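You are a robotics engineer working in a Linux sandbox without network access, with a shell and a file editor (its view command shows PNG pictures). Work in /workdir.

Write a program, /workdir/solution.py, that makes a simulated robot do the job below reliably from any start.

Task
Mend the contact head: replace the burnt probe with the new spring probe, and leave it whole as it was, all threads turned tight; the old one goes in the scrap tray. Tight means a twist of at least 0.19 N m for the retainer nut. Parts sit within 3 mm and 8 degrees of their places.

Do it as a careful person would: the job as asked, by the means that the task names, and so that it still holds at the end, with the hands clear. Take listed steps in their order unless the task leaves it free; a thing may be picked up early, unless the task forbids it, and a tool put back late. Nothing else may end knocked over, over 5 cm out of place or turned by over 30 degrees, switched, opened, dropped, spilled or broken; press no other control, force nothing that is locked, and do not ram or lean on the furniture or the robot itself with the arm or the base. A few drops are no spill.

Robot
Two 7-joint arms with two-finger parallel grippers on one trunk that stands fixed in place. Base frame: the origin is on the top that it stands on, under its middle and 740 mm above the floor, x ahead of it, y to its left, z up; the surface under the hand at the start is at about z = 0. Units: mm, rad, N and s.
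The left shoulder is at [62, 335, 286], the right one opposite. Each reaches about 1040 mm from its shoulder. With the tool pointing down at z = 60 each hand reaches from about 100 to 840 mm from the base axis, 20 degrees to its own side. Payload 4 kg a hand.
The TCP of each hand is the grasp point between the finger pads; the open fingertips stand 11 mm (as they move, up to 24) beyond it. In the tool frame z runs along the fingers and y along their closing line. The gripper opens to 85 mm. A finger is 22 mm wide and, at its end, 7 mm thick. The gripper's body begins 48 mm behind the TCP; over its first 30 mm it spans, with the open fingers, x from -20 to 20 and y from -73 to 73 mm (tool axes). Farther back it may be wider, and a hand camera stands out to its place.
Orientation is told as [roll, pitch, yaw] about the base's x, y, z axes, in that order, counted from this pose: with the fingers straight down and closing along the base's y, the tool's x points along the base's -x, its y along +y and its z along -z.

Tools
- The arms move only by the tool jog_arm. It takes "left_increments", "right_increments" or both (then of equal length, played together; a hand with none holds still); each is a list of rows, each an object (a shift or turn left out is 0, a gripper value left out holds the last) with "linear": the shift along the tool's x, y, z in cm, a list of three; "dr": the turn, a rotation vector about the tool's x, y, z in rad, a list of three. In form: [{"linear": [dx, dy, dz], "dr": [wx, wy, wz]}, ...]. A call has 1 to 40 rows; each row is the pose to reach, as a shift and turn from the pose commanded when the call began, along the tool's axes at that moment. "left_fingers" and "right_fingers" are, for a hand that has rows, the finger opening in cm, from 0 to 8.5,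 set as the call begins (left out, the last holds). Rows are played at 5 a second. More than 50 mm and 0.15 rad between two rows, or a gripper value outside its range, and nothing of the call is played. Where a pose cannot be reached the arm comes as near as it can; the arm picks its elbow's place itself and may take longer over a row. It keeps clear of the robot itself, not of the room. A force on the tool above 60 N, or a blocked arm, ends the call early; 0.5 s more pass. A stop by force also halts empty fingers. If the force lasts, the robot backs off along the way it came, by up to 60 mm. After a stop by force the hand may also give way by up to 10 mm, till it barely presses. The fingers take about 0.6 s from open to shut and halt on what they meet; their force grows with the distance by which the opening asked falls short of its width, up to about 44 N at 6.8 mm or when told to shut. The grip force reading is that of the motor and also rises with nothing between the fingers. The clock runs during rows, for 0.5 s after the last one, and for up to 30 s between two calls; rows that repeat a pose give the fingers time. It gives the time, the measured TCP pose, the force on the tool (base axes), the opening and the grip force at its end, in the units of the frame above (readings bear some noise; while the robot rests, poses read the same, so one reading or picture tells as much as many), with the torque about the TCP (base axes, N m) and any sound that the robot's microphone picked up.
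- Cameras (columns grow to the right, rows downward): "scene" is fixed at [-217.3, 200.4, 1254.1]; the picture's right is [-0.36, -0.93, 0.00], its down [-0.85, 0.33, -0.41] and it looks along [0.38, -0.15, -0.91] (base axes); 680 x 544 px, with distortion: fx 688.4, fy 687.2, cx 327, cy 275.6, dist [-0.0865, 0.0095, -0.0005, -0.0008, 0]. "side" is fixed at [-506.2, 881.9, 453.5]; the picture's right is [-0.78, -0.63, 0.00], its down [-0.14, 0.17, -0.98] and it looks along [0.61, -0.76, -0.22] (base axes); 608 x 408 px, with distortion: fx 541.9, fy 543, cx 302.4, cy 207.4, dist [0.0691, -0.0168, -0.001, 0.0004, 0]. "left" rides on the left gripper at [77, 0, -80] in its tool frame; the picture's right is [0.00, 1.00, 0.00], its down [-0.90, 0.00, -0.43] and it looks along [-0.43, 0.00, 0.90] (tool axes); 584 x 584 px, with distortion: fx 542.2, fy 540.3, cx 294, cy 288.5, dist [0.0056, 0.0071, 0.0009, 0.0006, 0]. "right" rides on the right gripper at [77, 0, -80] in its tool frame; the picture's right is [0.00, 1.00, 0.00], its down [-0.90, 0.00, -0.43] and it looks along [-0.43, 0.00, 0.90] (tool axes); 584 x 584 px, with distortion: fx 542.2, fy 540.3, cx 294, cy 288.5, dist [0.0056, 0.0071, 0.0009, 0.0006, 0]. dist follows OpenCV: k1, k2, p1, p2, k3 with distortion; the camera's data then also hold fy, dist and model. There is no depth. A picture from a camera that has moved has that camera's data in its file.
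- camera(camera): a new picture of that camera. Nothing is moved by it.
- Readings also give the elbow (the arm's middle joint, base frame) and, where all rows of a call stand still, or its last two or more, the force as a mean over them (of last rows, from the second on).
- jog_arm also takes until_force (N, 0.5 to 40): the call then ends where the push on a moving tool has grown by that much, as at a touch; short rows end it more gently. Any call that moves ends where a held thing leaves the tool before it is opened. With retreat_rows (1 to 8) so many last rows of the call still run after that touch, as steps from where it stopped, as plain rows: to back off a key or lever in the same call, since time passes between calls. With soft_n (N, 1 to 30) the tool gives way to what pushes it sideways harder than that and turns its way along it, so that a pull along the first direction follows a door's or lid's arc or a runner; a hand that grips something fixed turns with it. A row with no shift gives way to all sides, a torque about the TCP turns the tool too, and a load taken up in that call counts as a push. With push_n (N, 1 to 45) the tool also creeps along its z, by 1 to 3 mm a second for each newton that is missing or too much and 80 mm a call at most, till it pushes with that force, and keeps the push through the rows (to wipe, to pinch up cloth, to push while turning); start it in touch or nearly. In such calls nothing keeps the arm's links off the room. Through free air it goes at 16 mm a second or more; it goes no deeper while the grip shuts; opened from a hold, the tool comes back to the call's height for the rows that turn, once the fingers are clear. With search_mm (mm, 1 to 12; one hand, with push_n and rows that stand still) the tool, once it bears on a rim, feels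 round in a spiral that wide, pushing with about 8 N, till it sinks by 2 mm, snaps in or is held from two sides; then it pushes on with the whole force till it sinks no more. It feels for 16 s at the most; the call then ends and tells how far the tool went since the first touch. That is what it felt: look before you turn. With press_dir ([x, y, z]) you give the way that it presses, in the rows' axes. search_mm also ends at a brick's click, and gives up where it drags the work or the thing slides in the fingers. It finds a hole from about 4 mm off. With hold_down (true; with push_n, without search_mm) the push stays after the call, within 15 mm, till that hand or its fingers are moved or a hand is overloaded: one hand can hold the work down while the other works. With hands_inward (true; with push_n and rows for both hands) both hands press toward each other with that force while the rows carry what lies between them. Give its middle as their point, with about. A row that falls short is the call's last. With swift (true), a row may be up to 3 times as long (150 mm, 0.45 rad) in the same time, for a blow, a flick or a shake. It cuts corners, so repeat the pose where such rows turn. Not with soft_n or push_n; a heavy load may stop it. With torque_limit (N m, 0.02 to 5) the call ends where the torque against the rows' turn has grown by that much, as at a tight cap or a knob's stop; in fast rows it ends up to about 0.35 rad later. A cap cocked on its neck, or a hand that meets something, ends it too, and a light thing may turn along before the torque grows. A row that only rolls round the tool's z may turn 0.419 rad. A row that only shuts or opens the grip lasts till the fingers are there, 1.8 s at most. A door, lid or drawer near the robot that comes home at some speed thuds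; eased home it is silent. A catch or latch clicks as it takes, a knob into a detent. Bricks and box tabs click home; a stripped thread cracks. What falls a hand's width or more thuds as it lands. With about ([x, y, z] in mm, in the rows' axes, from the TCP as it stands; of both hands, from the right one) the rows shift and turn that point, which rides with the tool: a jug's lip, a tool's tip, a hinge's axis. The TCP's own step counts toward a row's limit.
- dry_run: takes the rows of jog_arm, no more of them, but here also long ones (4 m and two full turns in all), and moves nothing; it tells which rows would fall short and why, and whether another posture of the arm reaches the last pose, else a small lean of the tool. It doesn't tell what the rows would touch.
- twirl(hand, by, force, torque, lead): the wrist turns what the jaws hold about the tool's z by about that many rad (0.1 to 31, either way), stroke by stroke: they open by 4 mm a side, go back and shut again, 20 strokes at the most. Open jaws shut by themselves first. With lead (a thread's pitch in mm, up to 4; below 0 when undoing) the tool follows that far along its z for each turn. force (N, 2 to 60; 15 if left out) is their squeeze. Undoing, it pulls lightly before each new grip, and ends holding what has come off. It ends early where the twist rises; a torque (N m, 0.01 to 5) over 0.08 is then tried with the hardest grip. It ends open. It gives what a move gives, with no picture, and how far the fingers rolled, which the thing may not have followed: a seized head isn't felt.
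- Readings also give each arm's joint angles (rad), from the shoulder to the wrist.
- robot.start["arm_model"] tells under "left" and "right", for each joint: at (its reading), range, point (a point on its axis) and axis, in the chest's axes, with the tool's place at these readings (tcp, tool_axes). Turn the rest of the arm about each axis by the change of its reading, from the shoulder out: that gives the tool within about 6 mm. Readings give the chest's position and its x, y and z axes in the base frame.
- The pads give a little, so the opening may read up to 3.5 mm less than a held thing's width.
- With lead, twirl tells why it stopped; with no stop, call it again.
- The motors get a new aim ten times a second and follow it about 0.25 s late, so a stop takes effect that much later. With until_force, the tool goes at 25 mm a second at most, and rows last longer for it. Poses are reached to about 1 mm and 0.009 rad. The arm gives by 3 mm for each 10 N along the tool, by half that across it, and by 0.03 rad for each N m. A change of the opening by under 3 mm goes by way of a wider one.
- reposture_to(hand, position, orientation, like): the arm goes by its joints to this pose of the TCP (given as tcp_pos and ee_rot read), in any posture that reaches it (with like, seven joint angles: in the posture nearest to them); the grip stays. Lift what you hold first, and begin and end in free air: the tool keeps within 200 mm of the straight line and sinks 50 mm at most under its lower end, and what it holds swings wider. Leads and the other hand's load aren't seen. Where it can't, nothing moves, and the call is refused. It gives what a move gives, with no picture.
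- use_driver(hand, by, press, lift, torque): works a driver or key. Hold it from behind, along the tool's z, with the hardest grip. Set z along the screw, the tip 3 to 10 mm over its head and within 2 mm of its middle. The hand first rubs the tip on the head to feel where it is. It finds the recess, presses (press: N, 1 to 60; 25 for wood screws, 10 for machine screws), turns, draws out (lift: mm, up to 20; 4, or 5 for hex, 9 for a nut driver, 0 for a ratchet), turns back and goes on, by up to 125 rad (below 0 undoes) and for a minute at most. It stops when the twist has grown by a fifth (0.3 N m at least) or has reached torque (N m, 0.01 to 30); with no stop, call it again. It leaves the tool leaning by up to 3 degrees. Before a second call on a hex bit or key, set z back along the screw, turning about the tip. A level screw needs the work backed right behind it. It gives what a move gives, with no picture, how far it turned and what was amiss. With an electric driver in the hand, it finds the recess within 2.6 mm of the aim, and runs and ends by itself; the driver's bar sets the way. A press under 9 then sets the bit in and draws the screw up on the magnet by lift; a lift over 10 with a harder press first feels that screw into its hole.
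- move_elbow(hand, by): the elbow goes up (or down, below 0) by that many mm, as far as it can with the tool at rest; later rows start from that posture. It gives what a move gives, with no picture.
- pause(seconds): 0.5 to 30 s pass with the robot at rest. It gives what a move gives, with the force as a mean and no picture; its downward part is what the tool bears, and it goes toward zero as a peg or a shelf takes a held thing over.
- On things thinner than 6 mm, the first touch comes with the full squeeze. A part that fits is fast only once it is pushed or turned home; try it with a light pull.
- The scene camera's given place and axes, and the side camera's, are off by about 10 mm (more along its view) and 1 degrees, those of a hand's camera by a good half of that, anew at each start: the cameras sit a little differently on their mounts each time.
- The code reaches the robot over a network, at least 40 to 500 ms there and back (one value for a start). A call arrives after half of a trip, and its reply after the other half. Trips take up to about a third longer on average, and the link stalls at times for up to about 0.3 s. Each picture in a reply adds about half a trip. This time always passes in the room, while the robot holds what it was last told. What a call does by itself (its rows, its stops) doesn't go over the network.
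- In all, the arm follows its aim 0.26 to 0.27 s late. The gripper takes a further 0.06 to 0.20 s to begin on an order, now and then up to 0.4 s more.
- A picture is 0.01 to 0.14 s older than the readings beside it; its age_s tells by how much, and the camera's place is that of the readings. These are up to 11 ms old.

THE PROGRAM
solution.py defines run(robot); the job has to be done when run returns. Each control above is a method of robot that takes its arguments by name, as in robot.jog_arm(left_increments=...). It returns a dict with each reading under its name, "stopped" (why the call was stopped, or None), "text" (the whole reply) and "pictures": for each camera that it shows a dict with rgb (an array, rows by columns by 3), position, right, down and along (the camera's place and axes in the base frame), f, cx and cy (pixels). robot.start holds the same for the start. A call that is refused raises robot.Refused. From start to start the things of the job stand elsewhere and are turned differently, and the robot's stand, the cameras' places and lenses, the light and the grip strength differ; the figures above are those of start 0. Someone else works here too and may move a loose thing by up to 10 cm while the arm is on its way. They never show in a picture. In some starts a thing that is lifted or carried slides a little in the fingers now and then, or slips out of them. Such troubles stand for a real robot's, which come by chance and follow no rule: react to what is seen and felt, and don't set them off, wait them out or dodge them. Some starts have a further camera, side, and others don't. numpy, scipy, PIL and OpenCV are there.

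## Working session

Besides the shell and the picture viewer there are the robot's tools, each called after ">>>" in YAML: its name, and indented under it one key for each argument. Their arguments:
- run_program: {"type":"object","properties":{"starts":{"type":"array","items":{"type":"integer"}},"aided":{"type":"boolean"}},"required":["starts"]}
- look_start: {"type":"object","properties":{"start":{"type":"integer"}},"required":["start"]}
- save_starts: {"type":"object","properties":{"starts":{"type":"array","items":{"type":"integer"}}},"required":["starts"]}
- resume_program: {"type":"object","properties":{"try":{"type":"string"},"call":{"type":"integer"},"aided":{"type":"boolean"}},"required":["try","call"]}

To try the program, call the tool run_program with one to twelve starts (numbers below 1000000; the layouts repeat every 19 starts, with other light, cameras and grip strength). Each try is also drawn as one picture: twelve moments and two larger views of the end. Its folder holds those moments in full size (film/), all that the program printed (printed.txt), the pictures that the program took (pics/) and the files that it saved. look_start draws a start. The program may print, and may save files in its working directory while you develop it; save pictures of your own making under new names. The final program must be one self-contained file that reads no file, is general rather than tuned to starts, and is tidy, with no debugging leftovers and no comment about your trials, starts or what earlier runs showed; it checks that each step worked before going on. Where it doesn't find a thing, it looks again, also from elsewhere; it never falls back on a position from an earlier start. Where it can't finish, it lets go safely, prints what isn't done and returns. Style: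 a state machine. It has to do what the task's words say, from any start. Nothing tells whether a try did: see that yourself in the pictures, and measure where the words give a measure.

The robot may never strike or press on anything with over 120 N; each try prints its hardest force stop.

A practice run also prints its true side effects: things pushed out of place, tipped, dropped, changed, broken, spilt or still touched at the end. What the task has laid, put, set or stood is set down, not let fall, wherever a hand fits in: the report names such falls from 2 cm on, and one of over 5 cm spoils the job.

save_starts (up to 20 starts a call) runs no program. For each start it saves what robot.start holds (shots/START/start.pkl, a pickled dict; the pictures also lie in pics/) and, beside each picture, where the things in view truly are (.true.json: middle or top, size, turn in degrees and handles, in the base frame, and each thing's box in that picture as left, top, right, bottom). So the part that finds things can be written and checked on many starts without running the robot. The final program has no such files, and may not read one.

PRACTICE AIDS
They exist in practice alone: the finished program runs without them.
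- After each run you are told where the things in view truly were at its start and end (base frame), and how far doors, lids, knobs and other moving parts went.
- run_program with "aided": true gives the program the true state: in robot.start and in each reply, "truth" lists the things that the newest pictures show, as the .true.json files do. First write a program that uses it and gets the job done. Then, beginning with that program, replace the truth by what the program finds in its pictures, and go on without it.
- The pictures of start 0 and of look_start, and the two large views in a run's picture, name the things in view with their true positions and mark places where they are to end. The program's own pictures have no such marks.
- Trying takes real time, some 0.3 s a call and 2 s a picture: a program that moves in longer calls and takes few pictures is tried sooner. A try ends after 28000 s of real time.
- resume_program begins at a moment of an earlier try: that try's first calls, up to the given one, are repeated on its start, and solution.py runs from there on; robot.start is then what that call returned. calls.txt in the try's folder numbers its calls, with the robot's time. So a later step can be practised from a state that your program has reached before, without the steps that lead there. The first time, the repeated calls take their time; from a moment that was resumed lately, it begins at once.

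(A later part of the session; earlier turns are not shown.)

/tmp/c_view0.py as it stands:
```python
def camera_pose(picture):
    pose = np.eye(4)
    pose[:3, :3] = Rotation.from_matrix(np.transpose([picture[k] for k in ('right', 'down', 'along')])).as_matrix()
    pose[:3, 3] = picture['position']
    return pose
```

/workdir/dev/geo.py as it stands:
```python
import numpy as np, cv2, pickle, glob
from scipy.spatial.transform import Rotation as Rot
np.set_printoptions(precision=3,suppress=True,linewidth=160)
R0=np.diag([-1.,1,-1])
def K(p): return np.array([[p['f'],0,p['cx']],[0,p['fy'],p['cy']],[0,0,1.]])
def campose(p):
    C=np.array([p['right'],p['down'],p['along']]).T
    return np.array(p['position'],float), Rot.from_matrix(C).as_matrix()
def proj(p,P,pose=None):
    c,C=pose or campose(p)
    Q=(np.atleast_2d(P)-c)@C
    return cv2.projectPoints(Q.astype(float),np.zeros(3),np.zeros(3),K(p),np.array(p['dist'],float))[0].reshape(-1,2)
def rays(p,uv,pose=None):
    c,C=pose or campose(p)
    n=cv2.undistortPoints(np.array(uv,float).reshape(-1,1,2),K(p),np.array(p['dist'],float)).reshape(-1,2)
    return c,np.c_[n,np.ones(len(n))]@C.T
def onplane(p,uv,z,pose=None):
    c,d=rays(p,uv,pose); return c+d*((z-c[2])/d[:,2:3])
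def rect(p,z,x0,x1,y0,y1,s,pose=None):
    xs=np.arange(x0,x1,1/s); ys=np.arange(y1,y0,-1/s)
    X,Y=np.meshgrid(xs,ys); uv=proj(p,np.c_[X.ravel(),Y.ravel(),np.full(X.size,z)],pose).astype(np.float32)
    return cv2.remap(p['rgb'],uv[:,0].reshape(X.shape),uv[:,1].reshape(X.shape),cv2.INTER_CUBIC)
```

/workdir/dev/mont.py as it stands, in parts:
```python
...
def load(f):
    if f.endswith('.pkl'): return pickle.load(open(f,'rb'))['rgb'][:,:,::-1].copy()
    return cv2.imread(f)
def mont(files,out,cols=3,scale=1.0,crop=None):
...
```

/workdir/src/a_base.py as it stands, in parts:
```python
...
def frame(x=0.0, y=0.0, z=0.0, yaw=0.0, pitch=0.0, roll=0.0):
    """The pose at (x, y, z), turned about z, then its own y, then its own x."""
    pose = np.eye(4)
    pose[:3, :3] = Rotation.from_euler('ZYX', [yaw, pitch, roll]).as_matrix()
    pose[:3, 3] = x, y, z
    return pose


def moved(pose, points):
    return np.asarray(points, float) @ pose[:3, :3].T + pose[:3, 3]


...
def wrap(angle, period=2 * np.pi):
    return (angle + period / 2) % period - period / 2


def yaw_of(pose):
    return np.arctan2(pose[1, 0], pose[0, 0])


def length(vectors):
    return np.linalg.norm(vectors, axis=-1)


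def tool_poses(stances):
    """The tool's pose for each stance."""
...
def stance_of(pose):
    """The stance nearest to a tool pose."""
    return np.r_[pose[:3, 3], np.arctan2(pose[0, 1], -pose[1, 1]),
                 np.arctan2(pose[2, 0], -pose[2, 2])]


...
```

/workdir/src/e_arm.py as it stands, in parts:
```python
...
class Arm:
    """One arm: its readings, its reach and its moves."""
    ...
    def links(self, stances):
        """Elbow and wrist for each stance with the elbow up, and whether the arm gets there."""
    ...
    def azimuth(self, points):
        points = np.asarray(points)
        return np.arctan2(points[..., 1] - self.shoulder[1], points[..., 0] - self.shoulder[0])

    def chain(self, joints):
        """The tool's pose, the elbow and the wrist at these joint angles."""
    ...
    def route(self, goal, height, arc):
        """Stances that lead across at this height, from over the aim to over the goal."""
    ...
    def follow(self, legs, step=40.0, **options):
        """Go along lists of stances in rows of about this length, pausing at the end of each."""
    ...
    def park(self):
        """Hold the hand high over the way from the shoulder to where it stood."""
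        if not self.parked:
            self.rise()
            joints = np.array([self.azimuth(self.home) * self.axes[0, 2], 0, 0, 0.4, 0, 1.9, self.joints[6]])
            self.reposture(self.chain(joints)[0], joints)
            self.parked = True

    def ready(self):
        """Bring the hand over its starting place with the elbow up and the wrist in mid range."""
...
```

```bash
cd /workdir; ls runs; grep wall runs/009*/printed.txt runs/01*/printed.txt; cat runs/009*/printed.txt
```

```text
002_start9
003_start9
004_start9
005_start9
006_start9
007_start7
008_start9
009_start13
009_start5
009_start9
runs/009_start13/printed.txt:wall 1797879917.0141933
runs/009_start13/printed.txt:wall 1797879970.1038911 53.08969807624817
runs/009_start5/printed.txt:wall 1797879916.1178045
runs/009_start5/printed.txt:wall 1797879980.101102 63.98329782485962
runs/009_start9/printed.txt:wall 1797879916.3254118
runs/009_start9/printed.txt:wall 1797879977.6379244 61.31251311302185
wall 1797879917.0141933
park left pose [403.4   245.6   789.8    -2.645  -0.585] aim [403.155 245.24  789.699  -2.643  -0.585] q [ 0.379  0.003  0.147  0.389 -0.005  1.911  2.211] elbow [ 66.1 335.1 707.8]
ready right pose [ 433.6   -153.2    379.6      0.446   -0.004] aim [ 433.6   -152.9    380.       0.443    0.   ] q [ 0.398  0.241 -0.056  1.347  0.014  1.555 -0.007] elbow [ 154.4 -296.   691.4]
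0 0 16.7 [ 433.6 -153.2  379.6] [0.0, -0.002, -2.696] err [-0.25  -0.3   -0.4    0.003 -0.002]
0 1 17.5 [ 433.6 -153.2  379.6] [0.0, -0.002, -2.696] err [-0.5   -0.3   -0.4    0.003 -0.002]
0 2 18.3 [ 433.6 -153.2  379.6] [0.0, -0.002, -2.696] err [-0.75  -0.3   -0.4    0.003 -0.002]
0 3 19.1 [ 434.7 -153.1  379.3] [0.0, -0.004, -2.696] err [ 0.1   -0.2   -0.7    0.003 -0.004]
0 4 19.9 [ 434.5 -153.1  379.6] [0.0, -0.002, -2.696] err [-0.35  -0.2   -0.4    0.003 -0.002]
0 5 20.6 [ 434.6 -153.1  379.6] [0.0, -0.002, -2.696] err [-0.5   -0.2   -0.4    0.003 -0.002]
0 6 21.4 [ 435.2 -153.3  380.4] [0.0, -0.004, -2.696] err [-0.15  -0.4    0.4    0.003 -0.004]
0 7 22.2 [ 436.  -153.6  380. ] [0.0, -0.002, -2.696] err [ 0.4   -0.7    0.     0.003 -0.002]
0 8 23.0 [ 435.9 -153.5  379.9] [0.0, -0.004, -2.696] err [ 0.05  -0.6   -0.1    0.003 -0.004]
0 9 23.8 [ 436.2 -152.5  380. ] [0.0, -0.004, -2.696] err [ 0.1    0.4    0.     0.003 -0.004]
2 0 24.6 [ 436.2 -152.5  380. ] [0.0, -0.002, -2.696] err [ 0.1    0.4   -0.25   0.003 -0.002]
2 1 25.4 [ 436.2 -152.5  380. ] [0.0, -0.002, -2.696] err [ 0.1    0.4   -0.5    0.003 -0.002]
2 2 26.2 [ 436.2 -152.5  380. ] [0.0, -0.002, -2.696] err [ 0.1    0.4   -0.75   0.003 -0.002]
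2 3 27.0 [ 436.3 -152.5  381. ] [0.0, -0.002, -2.696] err [ 0.2    0.4    0.     0.003 -0.002]
2 4 27.8 [ 435.7 -153.7  381.1] [0.0, -0.002, -2.696] err [-0.4   -0.8   -0.15   0.003 -0.002]
2 5 28.6 [ 435.7 -153.6  381.2] [0.0, -0.002, -2.696] err [-0.4   -0.7   -0.3    0.003 -0.002]
2 6 29.3 [ 435.7 -153.6  381.1] [0.0, -0.004, -2.696] err [-0.4   -0.7   -0.65   0.003 -0.004]
2 7 30.1 [ 436.1 -152.5  382. ] [0.0, -0.002, -2.696] err [ 0.     0.4    0.     0.003 -0.002]
2 8 30.9 [ 436.  -152.7  381.8] [0.0, -0.004, -2.696] err [-0.1    0.2   -0.45   0.003 -0.004]
2 9 31.7 [ 436.  -152.7  381.9] [0.0, -0.002, -2.696] err [-0.1    0.2   -0.6    0.003 -0.002]
3 0 32.5 [ 436.  -152.7  381.9] [0.0, -0.002, -2.696] err [-0.1    0.2   -0.6    0.001 -0.002]
3 1 33.3 [ 436.  -152.7  381.9] [0.0, -0.002, -2.696] err [-0.1    0.2   -0.6   -0.001 -0.002]
3 2 34.2 [ 436.  -152.7  381.9] [0.0, -0.002, -2.696] err [-0.1    0.2   -0.6   -0.003 -0.002]
3 3 35.0 [ 436.  -152.6  381.9] [0.0, -0.002, -2.688] err [-0.1    0.3   -0.6    0.003 -0.002]
3 4 35.8 [ 436.  -152.7  381.9] [0.0, -0.002, -2.688] err [-0.1    0.2   -0.6    0.001 -0.002]
3 5 36.6 [ 436.  -152.7  381.9] [0.0, -0.002, -2.688] err [-0.1    0.2   -0.6   -0.001 -0.002]
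3 6 37.4 [ 436.  -152.7  381.9] [0.0, -0.002, -2.688] err [-0.1    0.2   -0.6   -0.003 -0.002]
3 7 38.2 [ 436.  -152.7  381.9] [0.0, -0.002, -2.688] err [-0.1    0.2   -0.6   -0.005 -0.002]
3 8 39.0 [ 436.1 -152.7  381.8] [0.0, -0.002, -2.679] err [ 0.     0.2   -0.7    0.002 -0.002]
3 9 39.8 [ 436.  -152.7  381.8] [0.0, -0.002, -2.679] err [-0.1    0.2   -0.7   -0.    -0.002]
4 0 40.6 [ 436.1 -152.7  381.8] [0.0, -0.002, -2.679] err [ 0.     0.2   -0.7   -0.    -0.004]
4 1 41.4 [ 436.  -152.7  381.8] [0.0, -0.002, -2.679] err [-0.1    0.2   -0.7   -0.    -0.006]
4 2 42.1 [ 435.8 -152.8  381.8] [-0.005, 0.003, -2.679] err [-0.3    0.1   -0.7   -0.    -0.003]
4 3 42.9 [ 435.8 -152.8  381.9] [0.002, 0.01, -2.679] err [-0.3    0.1   -0.6   -0.     0.002]
4 4 43.7 [ 435.9 -152.8  381.9] [0.002, 0.01, -2.679] err [-0.2  0.1 -0.6 -0.   0. ]
4 5 44.5 [ 435.9 -152.7  381.8] [0.002, 0.01, -2.679] err [-0.2    0.2   -0.7   -0.    -0.002]
4 6 45.3 [ 435.9 -152.8  381.8] [0.002, 0.01, -2.679] err [-0.2    0.1   -0.7   -0.    -0.004]
4 7 46.1 [ 436.  -152.8  381.9] [-0.004, 0.017, -2.679] err [-0.1    0.1   -0.6   -0.     0.001]
4 8 46.9 [ 435.8 -152.8  381.8] [-0.004, 0.017, -2.679] err [-0.3    0.1   -0.7   -0.    -0.001]
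4 9 47.6 [ 435.8 -152.9  381.8] [-0.004, 0.017, -2.679] err [-0.3    0.    -0.7   -0.    -0.003]
same 0 48.4 [ 435.8 -152.8  381.8] [-0.004, 0.017, -2.679] err [-0.3    0.1   -0.7   -0.    -0.003]
same 1 49.2 [ 435.8 -152.8  381.8] [-0.004, 0.017, -2.679] err [-0.3    0.1   -0.7   -0.    -0.003]
same 2 50.2 [ 435.8 -152.8  381.8] [-0.004, 0.017, -2.679] err [-0.3    0.1   -0.7   -0.    -0.003]
same 3 51.0 [ 435.8 -152.9  381.8] [-0.004, 0.017, -2.679] err [-0.3    0.    -0.7   -0.    -0.003]
same 4 51.8 [ 435.8 -152.8  381.8] [-0.004, 0.017, -2.679] err [-0.3    0.1   -0.7   -0.    -0.003]
same 5 52.6 [ 435.8 -152.8  381.8] [-0.004, 0.017, -2.679] err [-0.3    0.1   -0.7   -0.    -0.003]
back 0 54.0 [ 435.9 -153.7  381.7] [-0.004, 0.017, -2.679] err [-0.2   -0.8   -0.8   -0.    -0.003]
back 1 55.4 [ 435.7 -153.2  381.6] [-0.004, 0.017, -2.679] err [-0.4   -0.3   -0.9   -0.    -0.003]
back 2 56.8 [ 435.9 -152.9  382.1] [-0.004, 0.017, -2.679] err [-0.2    0.    -0.4   -0.    -0.003]
back 3 58.2 [ 435.4 -152.2  381.7] [-0.004, 0.017, -2.679] err [-0.7    0.7   -0.8   -0.    -0.003]
back 4 59.6 [ 435.5 -152.9  382.4] [-0.004, 0.017, -2.679] err [-0.6    0.    -0.1   -0.    -0.003]
back 5 61.0 [ 435.8 -152.6  382. ] [-0.004, 0.017, -2.679] err [-0.3    0.3   -0.5   -0.    -0.003]
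wall 1797879970.1038911 53.08969807624817
wall 1797879916.1178045
park left pose [346.4   123.9   789.6     3.004  -0.721] aim [346.81  123.592 789.817   3.006  -0.721] q [ 0.555 -0.002 -0.056  0.407 -0.012  1.895  2.478] elbow [ 61.8 336.2 708.1]
ready right pose [ 387.9   -493.     380.4     -0.463   -0.004] aim [ 387.7   -492.9    380.8     -0.461    0.   ] q [-0.435  0.126  0.037  1.487 -0.005  1.532  0.009] elbow [ 105.6 -358.   702.3]
0 0 16.2 [ 387.9 -493.   380.5] [0.0, -0.004, 2.679] err [-0.05  -0.1   -0.3   -0.001 -0.004]
0 1 17.3 [ 387.9 -493.   380.5] [-0.002, -0.004, 2.679] err [-0.3   -0.1   -0.3   -0.001 -0.004]
0 2 18.3 [ 389.5 -492.2  381.5] [0.0, -0.004, 2.679] err [ 1.05   0.7    0.7   -0.001 -0.004]
0 3 19.3 [ 389.4 -492.2  381.4] [-0.002, -0.004, 2.679] err [ 0.7    0.7    0.6   -0.001 -0.004]
0 4 20.4 [ 388.5 -492.1  381. ] [0.0, -0.004, 2.679] err [-0.45   0.8    0.2   -0.001 -0.004]
0 5 21.4 [ 389.4 -492.4  381.2] [-0.002, -0.004, 2.679] err [ 0.2    0.5    0.4   -0.001 -0.004]
0 6 22.5 [ 389.3 -492.4  381.1] [0.0, -0.004, 2.679] err [-0.15   0.5    0.3   -0.001 -0.004]
0 7 23.5 [ 389.3 -492.4  381.1] [-0.002, -0.004, 2.679] err [-0.4    0.5    0.3   -0.001 -0.004]
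0 8 24.5 [ 389.3 -492.4  381.1] [0.0, -0.004, 2.679] err [-0.65   0.5    0.3   -0.001 -0.004]
0 9 25.5 [ 389.3 -492.4  381.1] [-0.002, -0.004, 2.679] err [-0.9    0.5    0.3   -0.001 -0.004]
2 0 26.6 [ 390.5 -492.6  380.9] [-0.002, -0.004, 2.679] err [ 0.3    0.3   -0.15  -0.001 -0.004]
2 1 27.6 [ 390.3 -492.6  381.8] [0.0, -0.004, 2.679] err [ 0.1    0.3    0.5   -0.001 -0.004]
2 2 28.6 [ 390.3 -492.6  381.7] [0.0, -0.004, 2.679] err [ 0.1    0.3    0.15  -0.001 -0.004]
2 3 29.7 [ 390.3 -492.6  381.7] [-0.002, -0.004, 2.679] err [ 0.1    0.3   -0.1   -0.001 -0.004]
2 4 30.7 [ 389.5 -492.5  381.7] [0.0, -0.004, 2.679] err [-0.7    0.4   -0.35  -0.001 -0.004]
2 5 31.7 [ 389.5 -492.5  381.7] [0.0, -0.004, 2.679] err [-0.7    0.4   -0.6   -0.001 -0.004]
2 6 32.7 [ 389.5 -492.5  381.7] [0.0, -0.004, 2.679] err [-0.7    0.4   -0.85  -0.001 -0.004]
2 7 33.8 [ 390.4 -492.9  382.6] [-0.002, -0.004, 2.679] err [ 0.2    0.    -0.2   -0.001 -0.004]
2 8 34.9 [ 390.4 -492.9  382.6] [-0.002, -0.004, 2.679] err [ 0.2    0.    -0.45  -0.001 -0.004]
2 9 35.9 [ 390.4 -492.9  382.6] [0.0, -0.004, 2.679] err [ 0.2    0.    -0.7   -0.001 -0.004]
3 0 36.9 [ 390.4 -492.9  382.6] [0.0, -0.004, 2.679] err [ 0.2    0.    -0.7   -0.003 -0.004]
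3 1 37.9 [ 390.4 -492.9  382.6] [-0.002, -0.004, 2.679] err [ 0.2    0.    -0.7   -0.005 -0.004]
3 2 38.9 [ 389.9 -492.3  383.7] [0.0, -0.002, 2.688] err [-0.3    0.6    0.4    0.002 -0.002]
3 3 40.0 [ 390.1 -492.4  383.4] [-0.002, -0.004, 2.688] err [-0.1    0.5    0.1   -0.    -0.004]
3 4 41.0 [ 390.1 -492.4  383.5] [-0.002, -0.004, 2.688] err [-0.1    0.5    0.2   -0.002 -0.004]
3 5 42.1 [ 389.7 -493.6  382.4] [-0.002, -0.004, 2.688] err [-0.5   -0.7   -0.9   -0.004 -0.004]
3 6 43.1 [ 389.6 -493.3  383.1] [-0.002, -0.004, 2.688] err [-0.6   -0.4   -0.2   -0.006 -0.004]
3 7 44.1 [ 389.7 -493.4  383.2] [-0.002, -0.004, 2.696] err [-0.5   -0.5   -0.1   -0.    -0.004]
3 8 45.2 [ 389.7 -493.4  383.2] [-0.002, -0.004, 2.696] err [-0.5   -0.5   -0.1   -0.002 -0.004]
3 9 46.2 [ 389.7 -493.3  382.3] [-0.002, -0.004, 2.696] err [-0.5   -0.4   -1.    -0.004 -0.004]
4 0 47.2 [ 389.6 -493.2  382.3] [-0.002, -0.004, 2.696] err [-0.6   -0.3   -1.    -0.004 -0.006]
4 1 48.2 [ 389.8 -493.6  383.1] [-0.002, 0.007, 2.696] err [-0.4   -0.7   -0.2   -0.004  0.003]
4 2 49.2 [ 389.9 -493.6  382.9] [-0.002, 0.005, 2.697] err [-0.3   -0.7   -0.4   -0.003 -0.001]
4 3 50.3 [ 389.9 -493.6  383. ] [-0.002, 0.005, 2.697] err [-0.3   -0.7   -0.3   -0.003 -0.003]
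4 4 51.3 [ 389.9 -493.6  383. ] [-0.002, 0.005, 2.697] err [-0.3   -0.7   -0.3   -0.003 -0.005]
4 5 52.5 [ 389.3 -493.3  381.7] [-0.002, 0.012, 2.696] err [-0.9   -0.4   -1.6   -0.004  0.   ]
4 6 53.6 [ 389.6 -493.4  382. ] [-0.002, 0.014, 2.697] err [-0.6   -0.5   -1.3   -0.003  0.   ]
4 7 54.6 [ 389.6 -493.4  382. ] [-0.002, 0.014, 2.697] err [-0.6   -0.5   -1.3   -0.003 -0.002]
4 8 55.6 [ 389.9 -492.3  382.9] [-0.002, 0.014, 2.697] err [-0.3    0.6   -0.4   -0.003 -0.004]
4 9 56.7 [ 389.8 -492.4  382.9] [-0.002, 0.014, 2.697] err [-0.4    0.5   -0.4   -0.003 -0.006]
same 0 57.8 [ 389.8 -492.4  382.9] [-0.002, 0.014, 2.697] err [-0.4    0.5   -0.4   -0.003 -0.006]
same 1 58.9 [ 389.8 -492.4  382.9] [-0.002, 0.014, 2.697] err [-0.4    0.5   -0.4   -0.003 -0.006]
same 2 60.0 [ 389.8 -492.4  382.9] [-0.002, 0.014, 2.697] err [-0.4    0.5   -0.4   -0.003 -0.006]
same 3 61.0 [ 389.8 -492.4  382.9] [-0.002, 0.014, 2.697] err [-0.4    0.5   -0.4   -0.003 -0.006]
same 4 62.0 [ 389.8 -492.4  382.9] [-0.002, 0.014, 2.697] err [-0.4    0.5   -0.4   -0.003 -0.006]
same 5 63.1 [ 389.8 -492.4  382.9] [-0.002, 0.014, 2.697] err [-0.4    0.5   -0.4   -0.003 -0.006]
back 0 64.7 [ 389.9 -492.7  382.4] [-0.002, 0.021, 2.696] err [-0.3    0.2   -0.9   -0.004  0.001]
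back 1 66.3 [ 389.5 -492.6  382.2] [-0.002, 0.023, 2.697] err [-0.7    0.3   -1.1   -0.003  0.003]
back 2 67.9 [ 389.5 -492.5  382.5] [-0.002, 0.021, 2.696] err [-0.7    0.4   -0.8   -0.004  0.001]
back 3 69.6 [ 389.8 -492.4  382.1] [-0.002, 0.023, 2.697] err [-0.4    0.5   -1.2   -0.003  0.003]
back 4 71.3 [ 390.  -492.9  382.8] [-0.002, 0.021, 2.698] err [-0.2    0.    -0.5   -0.002  0.001]
back 5 73.0 [ 390.2 -492.9  383.8] [-0.002, 0.021, 2.698] err [ 0.     0.     0.5   -0.002  0.001]
wall 1797879980.101102 63.98329782485962
wall 1797879916.3254118
park left pose [391.6   207.6   789.5     3.12   -0.782] aim [391.382 207.524 789.981   3.123  -0.783] q [ 0.166  0.003 -0.173  0.4   -0.012  1.897  2.669] elbow [ 64.  333.9 708.4]
ready right pose [ 427.5   -169.6    380.2      0.412   -0.002] aim [ 427.5   -169.8    380.       0.411    0.   ] q [ 0.387  0.209 -0.03   1.386  0.009  1.548 -0.005] elbow [ 143.4 -301.4  697.9]
0 0 16.5 [ 427.5 -169.6  380.1] [0.002, -0.002, -2.73] err [-0.25   0.2    0.1    0.    -0.002]
0 1 17.5 [ 427.5 -169.6  380.1] [0.002, -0.002, -2.73] err [-0.5    0.2    0.1    0.    -0.002]
0 2 18.5 [ 428.8 -170.4  380.1] [0.002, -0.002, -2.73] err [ 0.55  -0.6    0.1    0.    -0.002]
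0 3 19.6 [ 428.8 -170.4  380.2] [0.002, -0.002, -2.73] err [ 0.3   -0.6    0.2    0.    -0.002]
0 4 20.6 [ 428.8 -170.4  380.2] [0.002, -0.002, -2.73] err [ 0.05  -0.6    0.2    0.    -0.002]
0 5 21.6 [ 428.8 -170.4  380.2] [0.002, -0.002, -2.73] err [-0.2   -0.6    0.2    0.    -0.002]
0 6 22.6 [ 428.8 -170.4  380.2] [0.002, -0.002, -2.73] err [-0.45  -0.6    0.2    0.    -0.002]
0 7 23.6 [ 428.8 -170.4  380.2] [0.002, -0.002, -2.73] err [-0.7   -0.6    0.2    0.    -0.002]
0 8 24.6 [ 429.9 -170.1  379.9] [0.002, -0.002, -2.73] err [ 0.15  -0.3   -0.1    0.    -0.002]
0 9 25.6 [ 429.8 -170.1  380.1] [0.002, -0.002, -2.73] err [-0.2   -0.3    0.1    0.    -0.002]
2 0 26.6 [ 429.8 -170.1  380. ] [0.002, -0.002, -2.73] err [-0.2   -0.3   -0.25   0.    -0.002]
2 1 27.6 [ 429.8 -170.1  380. ] [0.002, -0.002, -2.73] err [-0.2   -0.3   -0.5    0.    -0.002]
2 2 28.6 [ 429.8 -170.1  380. ] [0.002, -0.002, -2.73] err [-0.2   -0.3   -0.75   0.    -0.002]
2 3 29.7 [ 429.8 -170.1  380. ] [0.002, -0.002, -2.73] err [-0.2   -0.3   -1.     0.    -0.002]
2 4 30.7 [ 429.8 -170.1  380. ] [0.002, -0.002, -2.73] err [-0.2   -0.3   -1.25   0.    -0.002]
2 5 31.7 [ 429.7 -170.2  381. ] [0.002, -0.002, -2.73] err [-0.3   -0.4   -0.5    0.    -0.002]
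2 6 32.7 [ 429.7 -170.2  381. ] [0.002, -0.002, -2.73] err [-0.3   -0.4   -0.75   0.    -0.002]
2 7 33.7 [ 429.7 -170.2  382.1] [0.002, -0.002, -2.73] err [-0.3   -0.4    0.1    0.    -0.002]
2 8 34.7 [ 429.7 -170.2  382. ] [0.002, -0.002, -2.73] err [-0.3   -0.4   -0.25   0.    -0.002]
2 9 35.7 [ 429.7 -170.2  382. ] [0.002, -0.002, -2.73] err [-0.3   -0.4   -0.5    0.    -0.002]
3 0 36.7 [ 429.7 -170.2  382. ] [0.002, -0.002, -2.73] err [-0.3   -0.4   -0.5   -0.002 -0.002]
3 1 37.7 [ 429.7 -170.2  382. ] [0.002, -0.002, -2.73] err [-0.3   -0.4   -0.5   -0.004 -0.002]
3 2 38.7 [ 429.7 -170.2  382. ] [0.002, -0.002, -2.73] err [-0.3   -0.4   -0.5   -0.006 -0.002]
3 3 39.7 [ 429.7 -170.2  382. ] [0.003, -0.002, -2.721] err [-0.3   -0.4   -0.5    0.001 -0.002]
3 4 40.7 [ 429.7 -170.2  382. ] [0.002, -0.002, -2.721] err [-0.3   -0.4   -0.5   -0.001 -0.002]
3 5 41.7 [ 429.7 -170.2  382. ] [0.002, -0.002, -2.721] err [-0.3   -0.4   -0.5   -0.003 -0.002]
3 6 42.8 [ 429.7 -170.2  382. ] [0.002, -0.002, -2.721] err [-0.3   -0.4   -0.5   -0.005 -0.002]
3 7 43.8 [ 429.7 -170.2  382. ] [0.002, -0.002, -2.721] err [-0.3   -0.4   -0.5   -0.007 -0.002]
3 8 44.8 [ 429.7 -170.2  382. ] [0.004, -0.002, -2.712] err [-0.3   -0.4   -0.5    0.    -0.002]
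3 9 45.8 [ 429.7 -170.2  382. ] [0.002, -0.002, -2.712] err [-0.3   -0.4   -0.5   -0.002 -0.002]
4 0 46.9 [ 429.7 -170.2  382. ] [0.002, -0.002, -2.712] err [-0.3   -0.4   -0.5   -0.002 -0.004]
4 1 47.9 [ 429.7 -170.2  382. ] [0.002, -0.002, -2.712] err [-0.3   -0.4   -0.5   -0.002 -0.006]
4 2 48.9 [ 429.6 -170.1  382.1] [-0.002, 0.003, -2.713] err [-0.4   -0.3   -0.4   -0.003 -0.003]
4 3 49.9 [ 429.6 -170.1  382.6] [-0.002, 0.003, -2.711] err [-0.4   -0.3    0.1   -0.001 -0.005]
4 4 50.9 [ 430.5 -169.7  381.9] [0.002, 0.012, -2.711] err [ 0.5    0.1   -0.6   -0.001  0.002]
4 5 51.9 [ 430.4 -169.8  381.8] [0.002, 0.012, -2.711] err [ 0.4    0.    -0.7   -0.001  0.   ]
4 6 52.9 [ 430.4 -169.8  381.8] [0.002, 0.012, -2.711] err [ 0.4    0.    -0.7   -0.001 -0.002]
4 7 53.9 [ 430.4 -169.8  381.8] [0.002, 0.012, -2.711] err [ 0.4    0.    -0.7   -0.001 -0.004]
4 8 54.9 [ 430.4 -169.8  381.8] [0.002, 0.012, -2.711] err [ 0.4    0.    -0.7   -0.001 -0.006]
4 9 56.0 [ 429.5 -170.1  382.4] [0.004, 0.021, -2.711] err [-0.5   -0.3   -0.1   -0.001  0.001]
same 0 57.0 [ 429.6 -170.1  382.4] [0.004, 0.021, -2.711] err [-0.4   -0.3   -0.1   -0.001  0.001]
same 1 58.0 [ 429.6 -170.1  382.4] [0.004, 0.021, -2.711] err [-0.4   -0.3   -0.1   -0.001  0.001]
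same 2 59.0 [ 429.6 -170.1  382.4] [0.004, 0.021, -2.711] err [-0.4   -0.3   -0.1   -0.001  0.001]
same 3 60.0 [ 429.6 -170.1  382.4] [0.004, 0.021, -2.711] err [-0.4   -0.3   -0.1   -0.001  0.001]
same 4 61.0 [ 429.6 -170.1  382.4] [0.004, 0.021, -2.711] err [-0.4   -0.3   -0.1   -0.001  0.001]
same 5 62.0 [ 429.6 -170.1  382.4] [0.004, 0.021, -2.711] err [-0.4   -0.3   -0.1   -0.001  0.001]
back 0 63.6 [ 428.9 -169.4  382.6] [0.004, 0.021, -2.711] err [-1.1    0.4    0.1   -0.001  0.001]
back 1 65.2 [ 429.7 -170.4  383. ] [0.004, 0.021, -2.711] err [-0.3   -0.6    0.5   -0.001  0.001]
back 2 66.8 [ 429.8 -170.2  382.1] [0.004, 0.021, -2.711] err [-0.2   -0.4   -0.4   -0.001  0.001]
back 3 68.4 [ 430.1 -169.2  382.6] [0.004, 0.021, -2.711] err [ 0.1    0.6    0.1   -0.001  0.001]
back 4 70.0 [ 429.6 -169.4  382.1] [0.004, 0.021, -2.711] err [-0.4    0.4   -0.4   -0.001  0.001]
back 5 71.6 [ 430.1 -169.3  382.6] [0.004, 0.021, -2.711] err [ 0.1    0.5    0.1   -0.001  0.001]
wall 1797879977.6379244 61.31251311302185grep: runs/01*/printed.txt: No such file or directory
```

```bash
cd /workdir; python3 dev/mont.py runs/009_start13/pics/*scene* runs/009_start9/pics/*scene* runs/009_start5/pics/*scene* runs/009_start13/pics/*side* runs/009_start9/pics/*side* runs/009_start5/pics/*side* -c 3 -s 0.7; ls runs/009_start13/pics; cat > /tmp/t.py <<'E'
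import sys; sys.path.insert(0,'/workdir/dev')
from geo import *
# mast geometry overlay
ims=[]
for i,c in ((2,'side'),(8,'side'),(0,'side'),(11,'side'),(2,'scene'),(0,'scene')):
    p=pickle.load(open(f'/workdir/shots/{i}/start.pkl','rb'))['pictures'][c]
    im=p['rgb'][:,:,::-1].copy()
    for P in [(0,0,0),(0,0,50),(0,0,100),(75,0,110),(-100,0,110),(0,0,120),(-60,0,300),(-125,0,500),(-190,0,700),(-255,0,900)]:
        u=proj(p,np.array(P,float))[0]; cv2.circle(im,tuple(int(x) for x in u),3,(0,0,255),-1)
    ims.append(im)
import mont; mont.mont(ims,'/workdir/v/m2.png',3,0.9)
E
python3 /tmp/t.py
```

```text
000_left.json
000_left.png
000_right.json
000_right.png
000_scene.json
000_scene.png
000_side.json
000_side.png
007_scene.json
007_scene.png
008_side.json
008_side.pngTraceback (most recent call last):
  File "/workdir/dev/mont.py", line 22, in <module>
    a=a.parse_args(); mont(a.files,a.o,a.c,a.s,a.crop)
                      ~~~~^^^^^^^^^^^^^^^^^^^^^^^^^^^^
  File "/workdir/dev/mont.py", line 10, in mont
    im=cv2.resize(im,None,fx=scale,fy=scale,interpolation=cv2.INTER_CUBIC if scale>1 else cv2.INTER_AREA)
cv2.error: OpenCV(4.12.0) /io/opencv/modules/imgproc/src/resize.cpp:4208: error: (-215:Assertion failed) !ssize.empty() in function 'resize'
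```

View /workdir/v/m2.png

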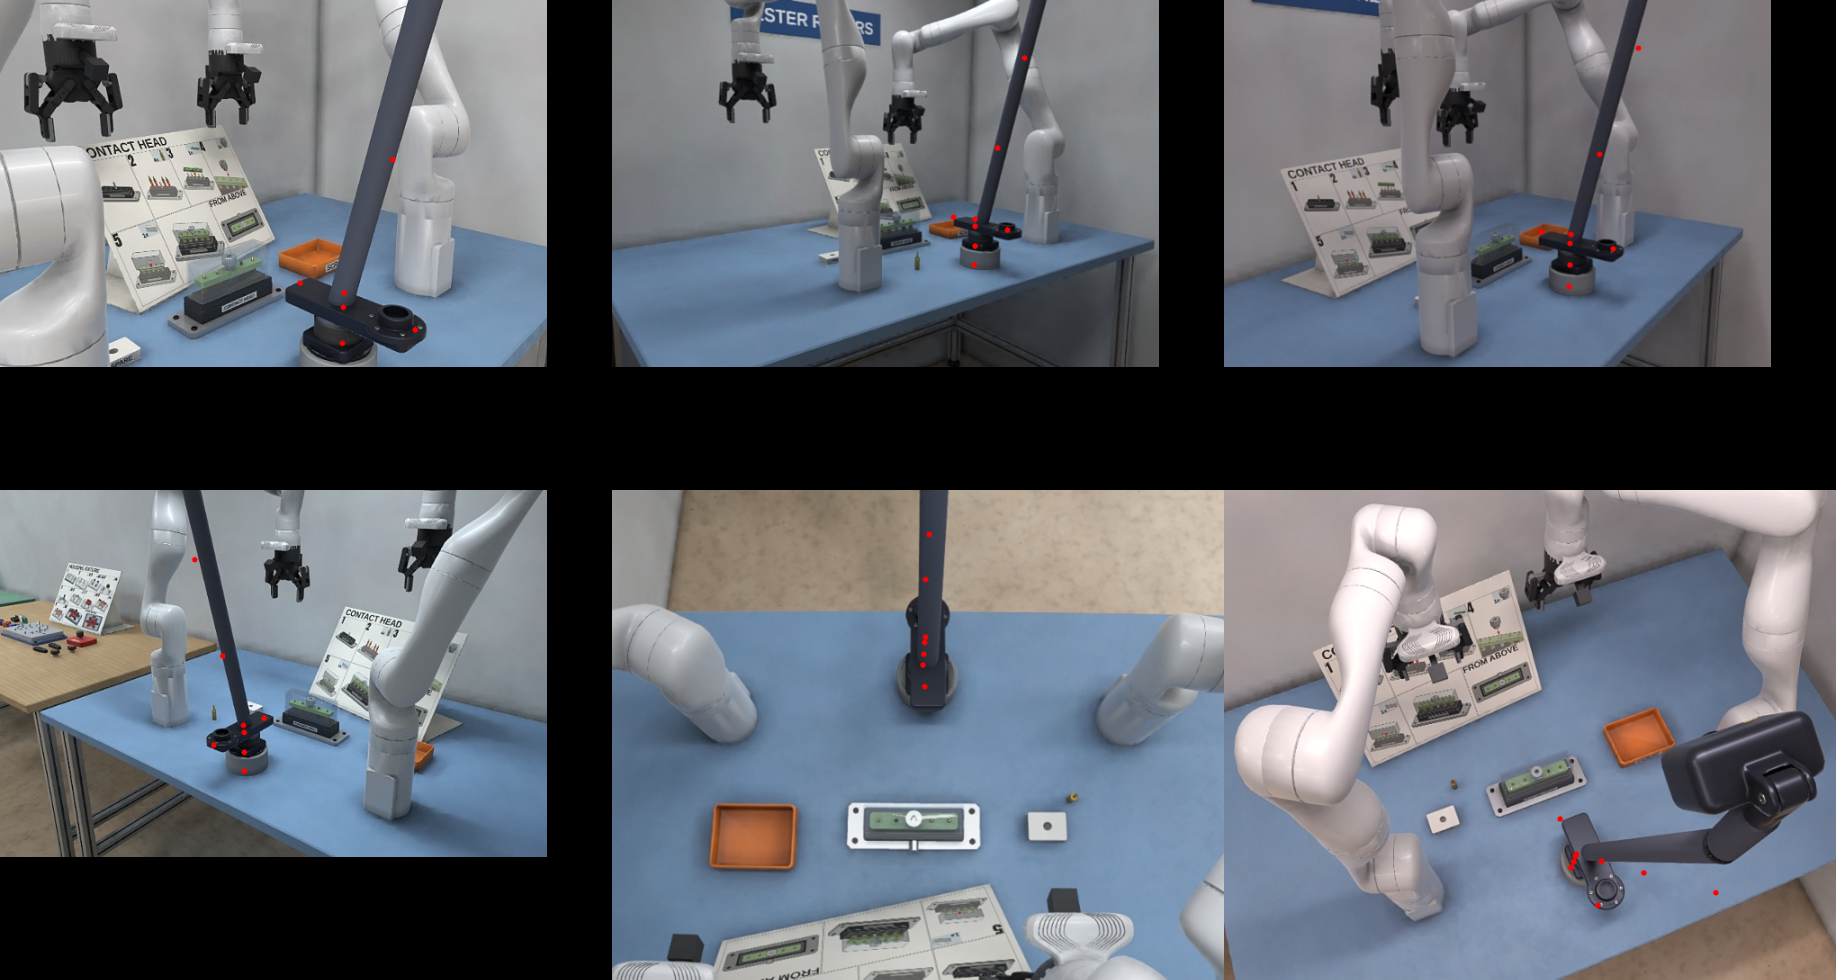

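```bash
cd /workdir/src; cat > b_parts.py <<'E'
# ---------------------------------------------------------------- the things of the job

def prism(outline, bottom, top):
    return np.array([[x, y, z] for z in (bottom, top) for x, y in outline], float)


def slab(long, wide, bottom, top, chamfer=0.0):
    a, b = long / 2, wide / 2
    corner = [(a, b - chamfer), (a - chamfer, b)] if chamfer else [(a, b)]
    return prism([(x * i, y * j) for x, y in corner for i in (1, -1) for j in (1, -1)], bottom, top)


def drum(radius, bottom, top, x=0.0, y=0.0):
    angles = np.linspace(0, 2 * np.pi, 24, endpoint=False)
    return prism(np.c_[x + radius * np.cos(angles), y + radius * np.sin(angles)], bottom, top)


class Shape:
    """A thing as a few convex pieces, with the colour that tells it from the bench."""

    def __init__(self, name, colour, pieces):
        self.name, self.colour, self.pieces = name, colour, pieces
        self.bounds = [(piece.min(0), piece.max(0)) for piece in pieces]
        self.corners = np.concatenate(pieces)
        self.size = np.ptp(self.corners, axis=0)

    def solids(self, pose):
        return [(pose @ frame(*(low + high) / 2), (high - low) / 2, 0.0) for low, high in self.bounds]


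class Part(Shape):
    """A shape that is handled: how wide it is, and how far over its underside the fingers end."""

    def __init__(self, name, colour, pieces, tips, opening, round_):
        super().__init__(name, colour, pieces)
        self.tips, self.opening, self.round = tips, opening, round_
        self.width = self.size[1]


class Leaflet(Shape):
    """A sheet that leans back from its front edge, the local x axis, onto a leg."""

    LEAN = 0.47

    def __init__(self):
        self.sheet = frame(roll=-self.LEAN)
        super().__init__('leaflet', 'paper', [moved(self.sheet, slab(420, 1, 0, 297))])

    def solids(self, pose):
        return [(pose @ self.sheet @ frame(0, 1, 148), np.array([210, 2, 149]), 0.0),
                (pose @ frame(0, 140, 80), np.array([210, 55, 80]), 0.0),
                (pose @ frame(0, 105, 10), np.array([210, 90, 10]), 0.0)]


PROBE_PIECES = [drum(6, 0, 30), np.r_[drum(2.5, 30, 43), drum(1, 46, 46)]]
GUARD = Part('guard', 'haze', [slab(146, 40, 0, 62, 3)], tips=38.0, opening=62, round_=False)
NUT = Part('nut', 'grey', [drum(12.2, 0, 23)], tips=9.3, opening=46, round_=True)
RETAINER = Part('retainer', 'green', [slab(130, 24, 0, 10, 4)], tips=1.8, opening=46, round_=False)
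OLD = Part('burnt probe', 'dark', PROBE_PIECES, tips=17.5, opening=30, round_=True)
NEW = Part('new probe', 'brass', PROBE_PIECES, tips=17.5, opening=36, round_=True)
TRAY = Shape('scrap tray', 'orange', [slab(130, 100, 0, 30, 6)])
BLOCK = Shape('spares block', 'paper', [slab(60, 44, 0, 16)])
HEAD = Shape('contact head', 'thing', [slab(208, 72, 0, 10, 6), slab(150, 48, 10, 40, 3),
                                       slab(136, 32, 40, 46, 3), slab(16, 92, 14, 30), slab(116, 12, 46, 80)])
LEAFLET = Leaflet()

SEATS = {GUARD: 40.0, NUT: 72.0, RETAINER: 62.0, OLD: 32.0, NEW: 32.0}   # heights on the head
SOCKETS = (-52.0, -26.0, 26.0, 52.0)                                     # along the head
BOLTS = [(x, y) for x in (-93.0, 93.0) for y in (-24.0, 24.0)]
TRAY_FLOOR = 4.0


E
cat > f_space.py <<'E'
# ---------------------------------------------------------------- clearance

def rod(start, end, radius):
    """A solid is (pose, half sizes, rounding): this one is a capsule."""
    start, end = np.asarray(start, float), np.asarray(end, float)
    way = end - start
    pose = frame(*(start + end) / 2, np.arctan2(way[1], way[0]), np.arctan2(-way[2], length(way[:2])))
    return pose, np.array([length(way) / 2, 0, 0]), radius


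TRUNK = [rod((0, 0, 0), (0, 0, 40), 54), (frame(-25, 0, 85), np.array([100, 30, 18]), 0.0),
         rod((0, 0, 100), (-190, 0, 800), 24), (frame(-100, 0, 950), np.array([90, 140, 90]), 0.0)]


def gaps(points, solids):
    """The distance from each point to the nearest solid."""
    nearest = np.full(np.shape(points)[:-1], np.inf)
    for pose, half, rounding in solids:
        excess = np.abs((points - pose[:3, 3]) @ pose[:3, :3]) - half
        nearest = np.minimum(nearest, length(np.maximum(excess, 0)) + np.minimum(excess.max(-1), 0) - rounding)
    return nearest


def finger_tip(opening):
    """How far the fingertips stand beyond the TCP."""
    return np.interp(opening, [12, 25, 40, 60, 85], [24.2, 23.9, 22.6, 19.0, 11.0])


def hand_balls(opening):
    """Balls (x, y, z, radius) that cover the hand, in the tool frame."""
    side, tip = opening / 2, finger_tip(opening)
    half = [(6, side + 3.5, tip - 5, 5), (-6, side + 3.5, tip - 5, 5), (5, side + 5, tip - 15, 7),
            (-5, side + 5, tip - 15, 7), (0, side + 9, tip - 28, 13), (0, side + 14, tip - 45, 19),
            (0, side / 2 + 32, -45, 21), (0, side / 4 + 46, -68, 21), (0, 18, -62, 21), (60, 26, -154, 28)]
    middle = [(0, 0, -105, 42), (0, 0, -150, 48), (0, 0, -205, 50), (0, 0, -260, 50), (0, 0, -310, 55),
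              (83, 0, -103, 28), (50, 0, -105, 22), (-42, 0, -107, 26)]
    return np.array(half + [(x, -y, z, r) for x, y, z, r in half] + middle, float)


def load_balls(part, grip):
    """Balls that cover a part held at this pose in the tool frame."""
    radius = min(part.size[1:]) / 2
    spots = [np.linspace(low + radius, high - radius, int((high - low) / radius / 1.5) + 1)
             if high - low > 2 * radius else [(low + high) / 2]
             for low, high in zip(part.corners.min(0), part.corners.max(0))]
    centres = moved(grip, list(itertools.product(*spots)))
    return np.c_[centres, np.full(len(centres), radius)]


def clearance(arm, stances, balls, solids):
    """The least gap of hand and forearm at each stance; far below zero out of reach."""
    stances = np.asarray(stances, float)
    poses = tool_poses(stances)
    centres = np.einsum('...ij,bj->...bi', poses[..., :3, :3], balls[:, :3]) + poses[..., None, :3, 3]
    elbow, wrist, slack = arm.links(stances)
    forearm = np.stack([wrist + (elbow - wrist) * share for share in (0.25, 0.5, 0.75, 1.0)], -2)
    gap = np.minimum((gaps(centres, solids) - balls[:, 3]).min(-1), (gaps(forearm, solids) - 52).min(-1))
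    return np.where(slack > 0, gap, 1000 * slack - 500)


def arm_solids(arm, moving):
    """What an arm puts in the way: its column, and when it stands by also its links."""
    solids = [rod(arm.shoulder * [1, 1, 0], arm.shoulder, 54)]
    if not moving:
        _, elbow, wrist = arm.chain(arm.joints)
        solids += [rod(arm.shoulder, elbow, 56), rod(elbow, wrist, 52), rod(wrist, arm.pose[:3, 3], 80)]
    return solids


E
cat > /tmp/x2.py <<'E'
import pickle, time
np.set_printoptions(precision=2, suppress=True, linewidth=200)
class View:
    def __init__(s,picture,arm=None): s.picture=picture
def tpose(t):
    return frame(t['centre'][0],t['centre'][1],t['foot_top_z'][0],np.radians(t['yaw']))
class J:
    def __init__(s,robot):
        s.robot=robot; s.n=0; s.log=open('log.txt','w')
        s.arms=[Arm(robot,'left'),Arm(robot,'right')]; s.idle,s.arm=s.arms
        s.where={}; s.note(robot.start['truth'])
    def p(s,*a): print(*a,file=s.log,flush=True)
    def note(s,truth):
        s.truth=truth
        for t in truth:
            if 'foot_top_z' not in t: continue
            if t['name']=='probe retainer': s.where[HEAD]=tpose(t)@frame(z=-62); s.where[GUARD]=tpose(t)@frame(z=-22)
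            if t['name']=='leaflet': s.where[LEAFLET]=tpose(t)@frame(y=-96.5)
            if t['name']=='scrap tray': s.where[TRAY]=tpose(t)
            if t['name']=='spares block': s.where[BLOCK]=tpose(t)
            if t['name']=='spring probe' and t['foot_top_z'][0]<5: s.where[NEW]=tpose(t)
    def solids(s,skip=()):
        out=TRUNK+arm_solids(s.arm,True)+arm_solids(s.idle,False)
        for k,v in s.where.items():
            if k not in skip: out=out+k.solids(v)
        return out
    def pic(s,tag):
        r=s.robot.camera(camera=s.arm.side); s.note(r['truth'])
        pickle.dump(dict(picture=r['pictures'][s.arm.side],rgb=r['pictures'][s.arm.side]['rgb'],tool=s.arm.pose,width=s.arm.width,side=s.arm.side,truth=r['truth'],tag=tag,where={k.name:v for k,v in s.where.items()}),open('x%03d_%s.pkl'%(s.n,tag),'wb')); s.n+=1
    def travel(s,goal,opening=None,skip=()):
        arm=s.arm; start=stance_of(arm.aim); balls=hand_balls(arm.opening if opening is None else opening); solids=s.solids(skip)
        low=max(start[2],goal[2])
        for height in np.arange(low,max(low,400)+1,20):
            for arc in (False,True):
                path=arm.route(goal,height,arc)
                if clearance(arm,path,balls,solids).min()>12:
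                    r=arm.follow([[start,path[0]],path,[path[-1],np.r_[goal[:3],path[-1,3:]]]],opening=opening)
                    s.p('travel',goal,'h',height,arc,'t',r['time'],'err',arm.stance-goal,'q',arm.joints,r['stopped'],[l for l in r['text'].split('\n') if ':' not in l[:24]])
                    return True
        s.p('NO PATH',goal); return False
    def viewpoint(s,target,distance,heading,tilt):
        st=np.array([0,0,0,heading,tilt],float); cam=tool_poses(st)@s.arm.mount
        st[:3]=target-cam[:3,2]*distance-cam[:3,3]; return st
def run(robot):
    s=J(robot); arm=s.arm
    s.idle.park(); arm.ready()
    s.note(robot.camera(camera='scene')['truth'])
    head=s.where[HEAD]
    for u in (0,-220,220):
        tgt=moved(head,[u,0,0]); az=arm.azimuth(tgt)
        c=np.array([s.viewpoint(tgt,430,az+d,0.44) for d in (0,.5,-.5,1,-1,1.5,-1.5,2,-2)]+[s.viewpoint(tgt,440,az+d,t) for t in (0.2,0,0.7) for d in (0,.5,-.5,1,-1)])
        g=clearance(arm,c,hand_balls(85),s.solids()); s.p('survey',u,g)
        if (g>15).any() and s.travel(c[np.argmax(g>15)]): s.pic('survey')
    y=yaw_of(head); az=arm.azimuth(head[:3,3])
    hs=sorted([wrap(y+k*np.pi/4-az) for k in range(8)])
    for i,d in enumerate(hs):
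        opts=[(0.44,290,10),(0,215,30),(0.2,290,10)] if i%2 else [(0,215,30),(0.44,290,10),(-0.3,240,30)]
        c=np.array([s.viewpoint(moved(head,[0,0,z]),dist,az+d,t) for t,dist,z in opts])
        g=clearance(arm,c,hand_balls(85),s.solids()); s.p('cal',round(d,2),g)
        if (g>15).any() and s.travel(c[np.argmax(g>15)]): s.pic('cal')
    for k in (NEW,BLOCK):
      for z in (150,110):
        if k not in s.where: continue
        p=s.where[k][:3,3]; az=arm.azimuth(p)
        c=np.array([[p[0],p[1],z,az+d+(z==110),0] for d in (0,.5,-.5,1,-1,1.5,-1.5,2,-2)])
        g=clearance(arm,c,hand_balls(36),s.solids()); s.p(k.name,g)
        if (g>12).any() and s.travel(c[np.argmax(g>12)],36): s.pic(k.name[:3])
    s.note(robot.camera(camera='scene')['truth'])
    s.p(s.where.get(NEW))
E
cat a_base.py b_parts.py /tmp/c_view0.py e_arm.py f_space.py /tmp/x2.py > ../solution.py; python3 -c "
import sys; sys.path.insert(0,'/workdir'); import solution"
```

```text
(no output)
```

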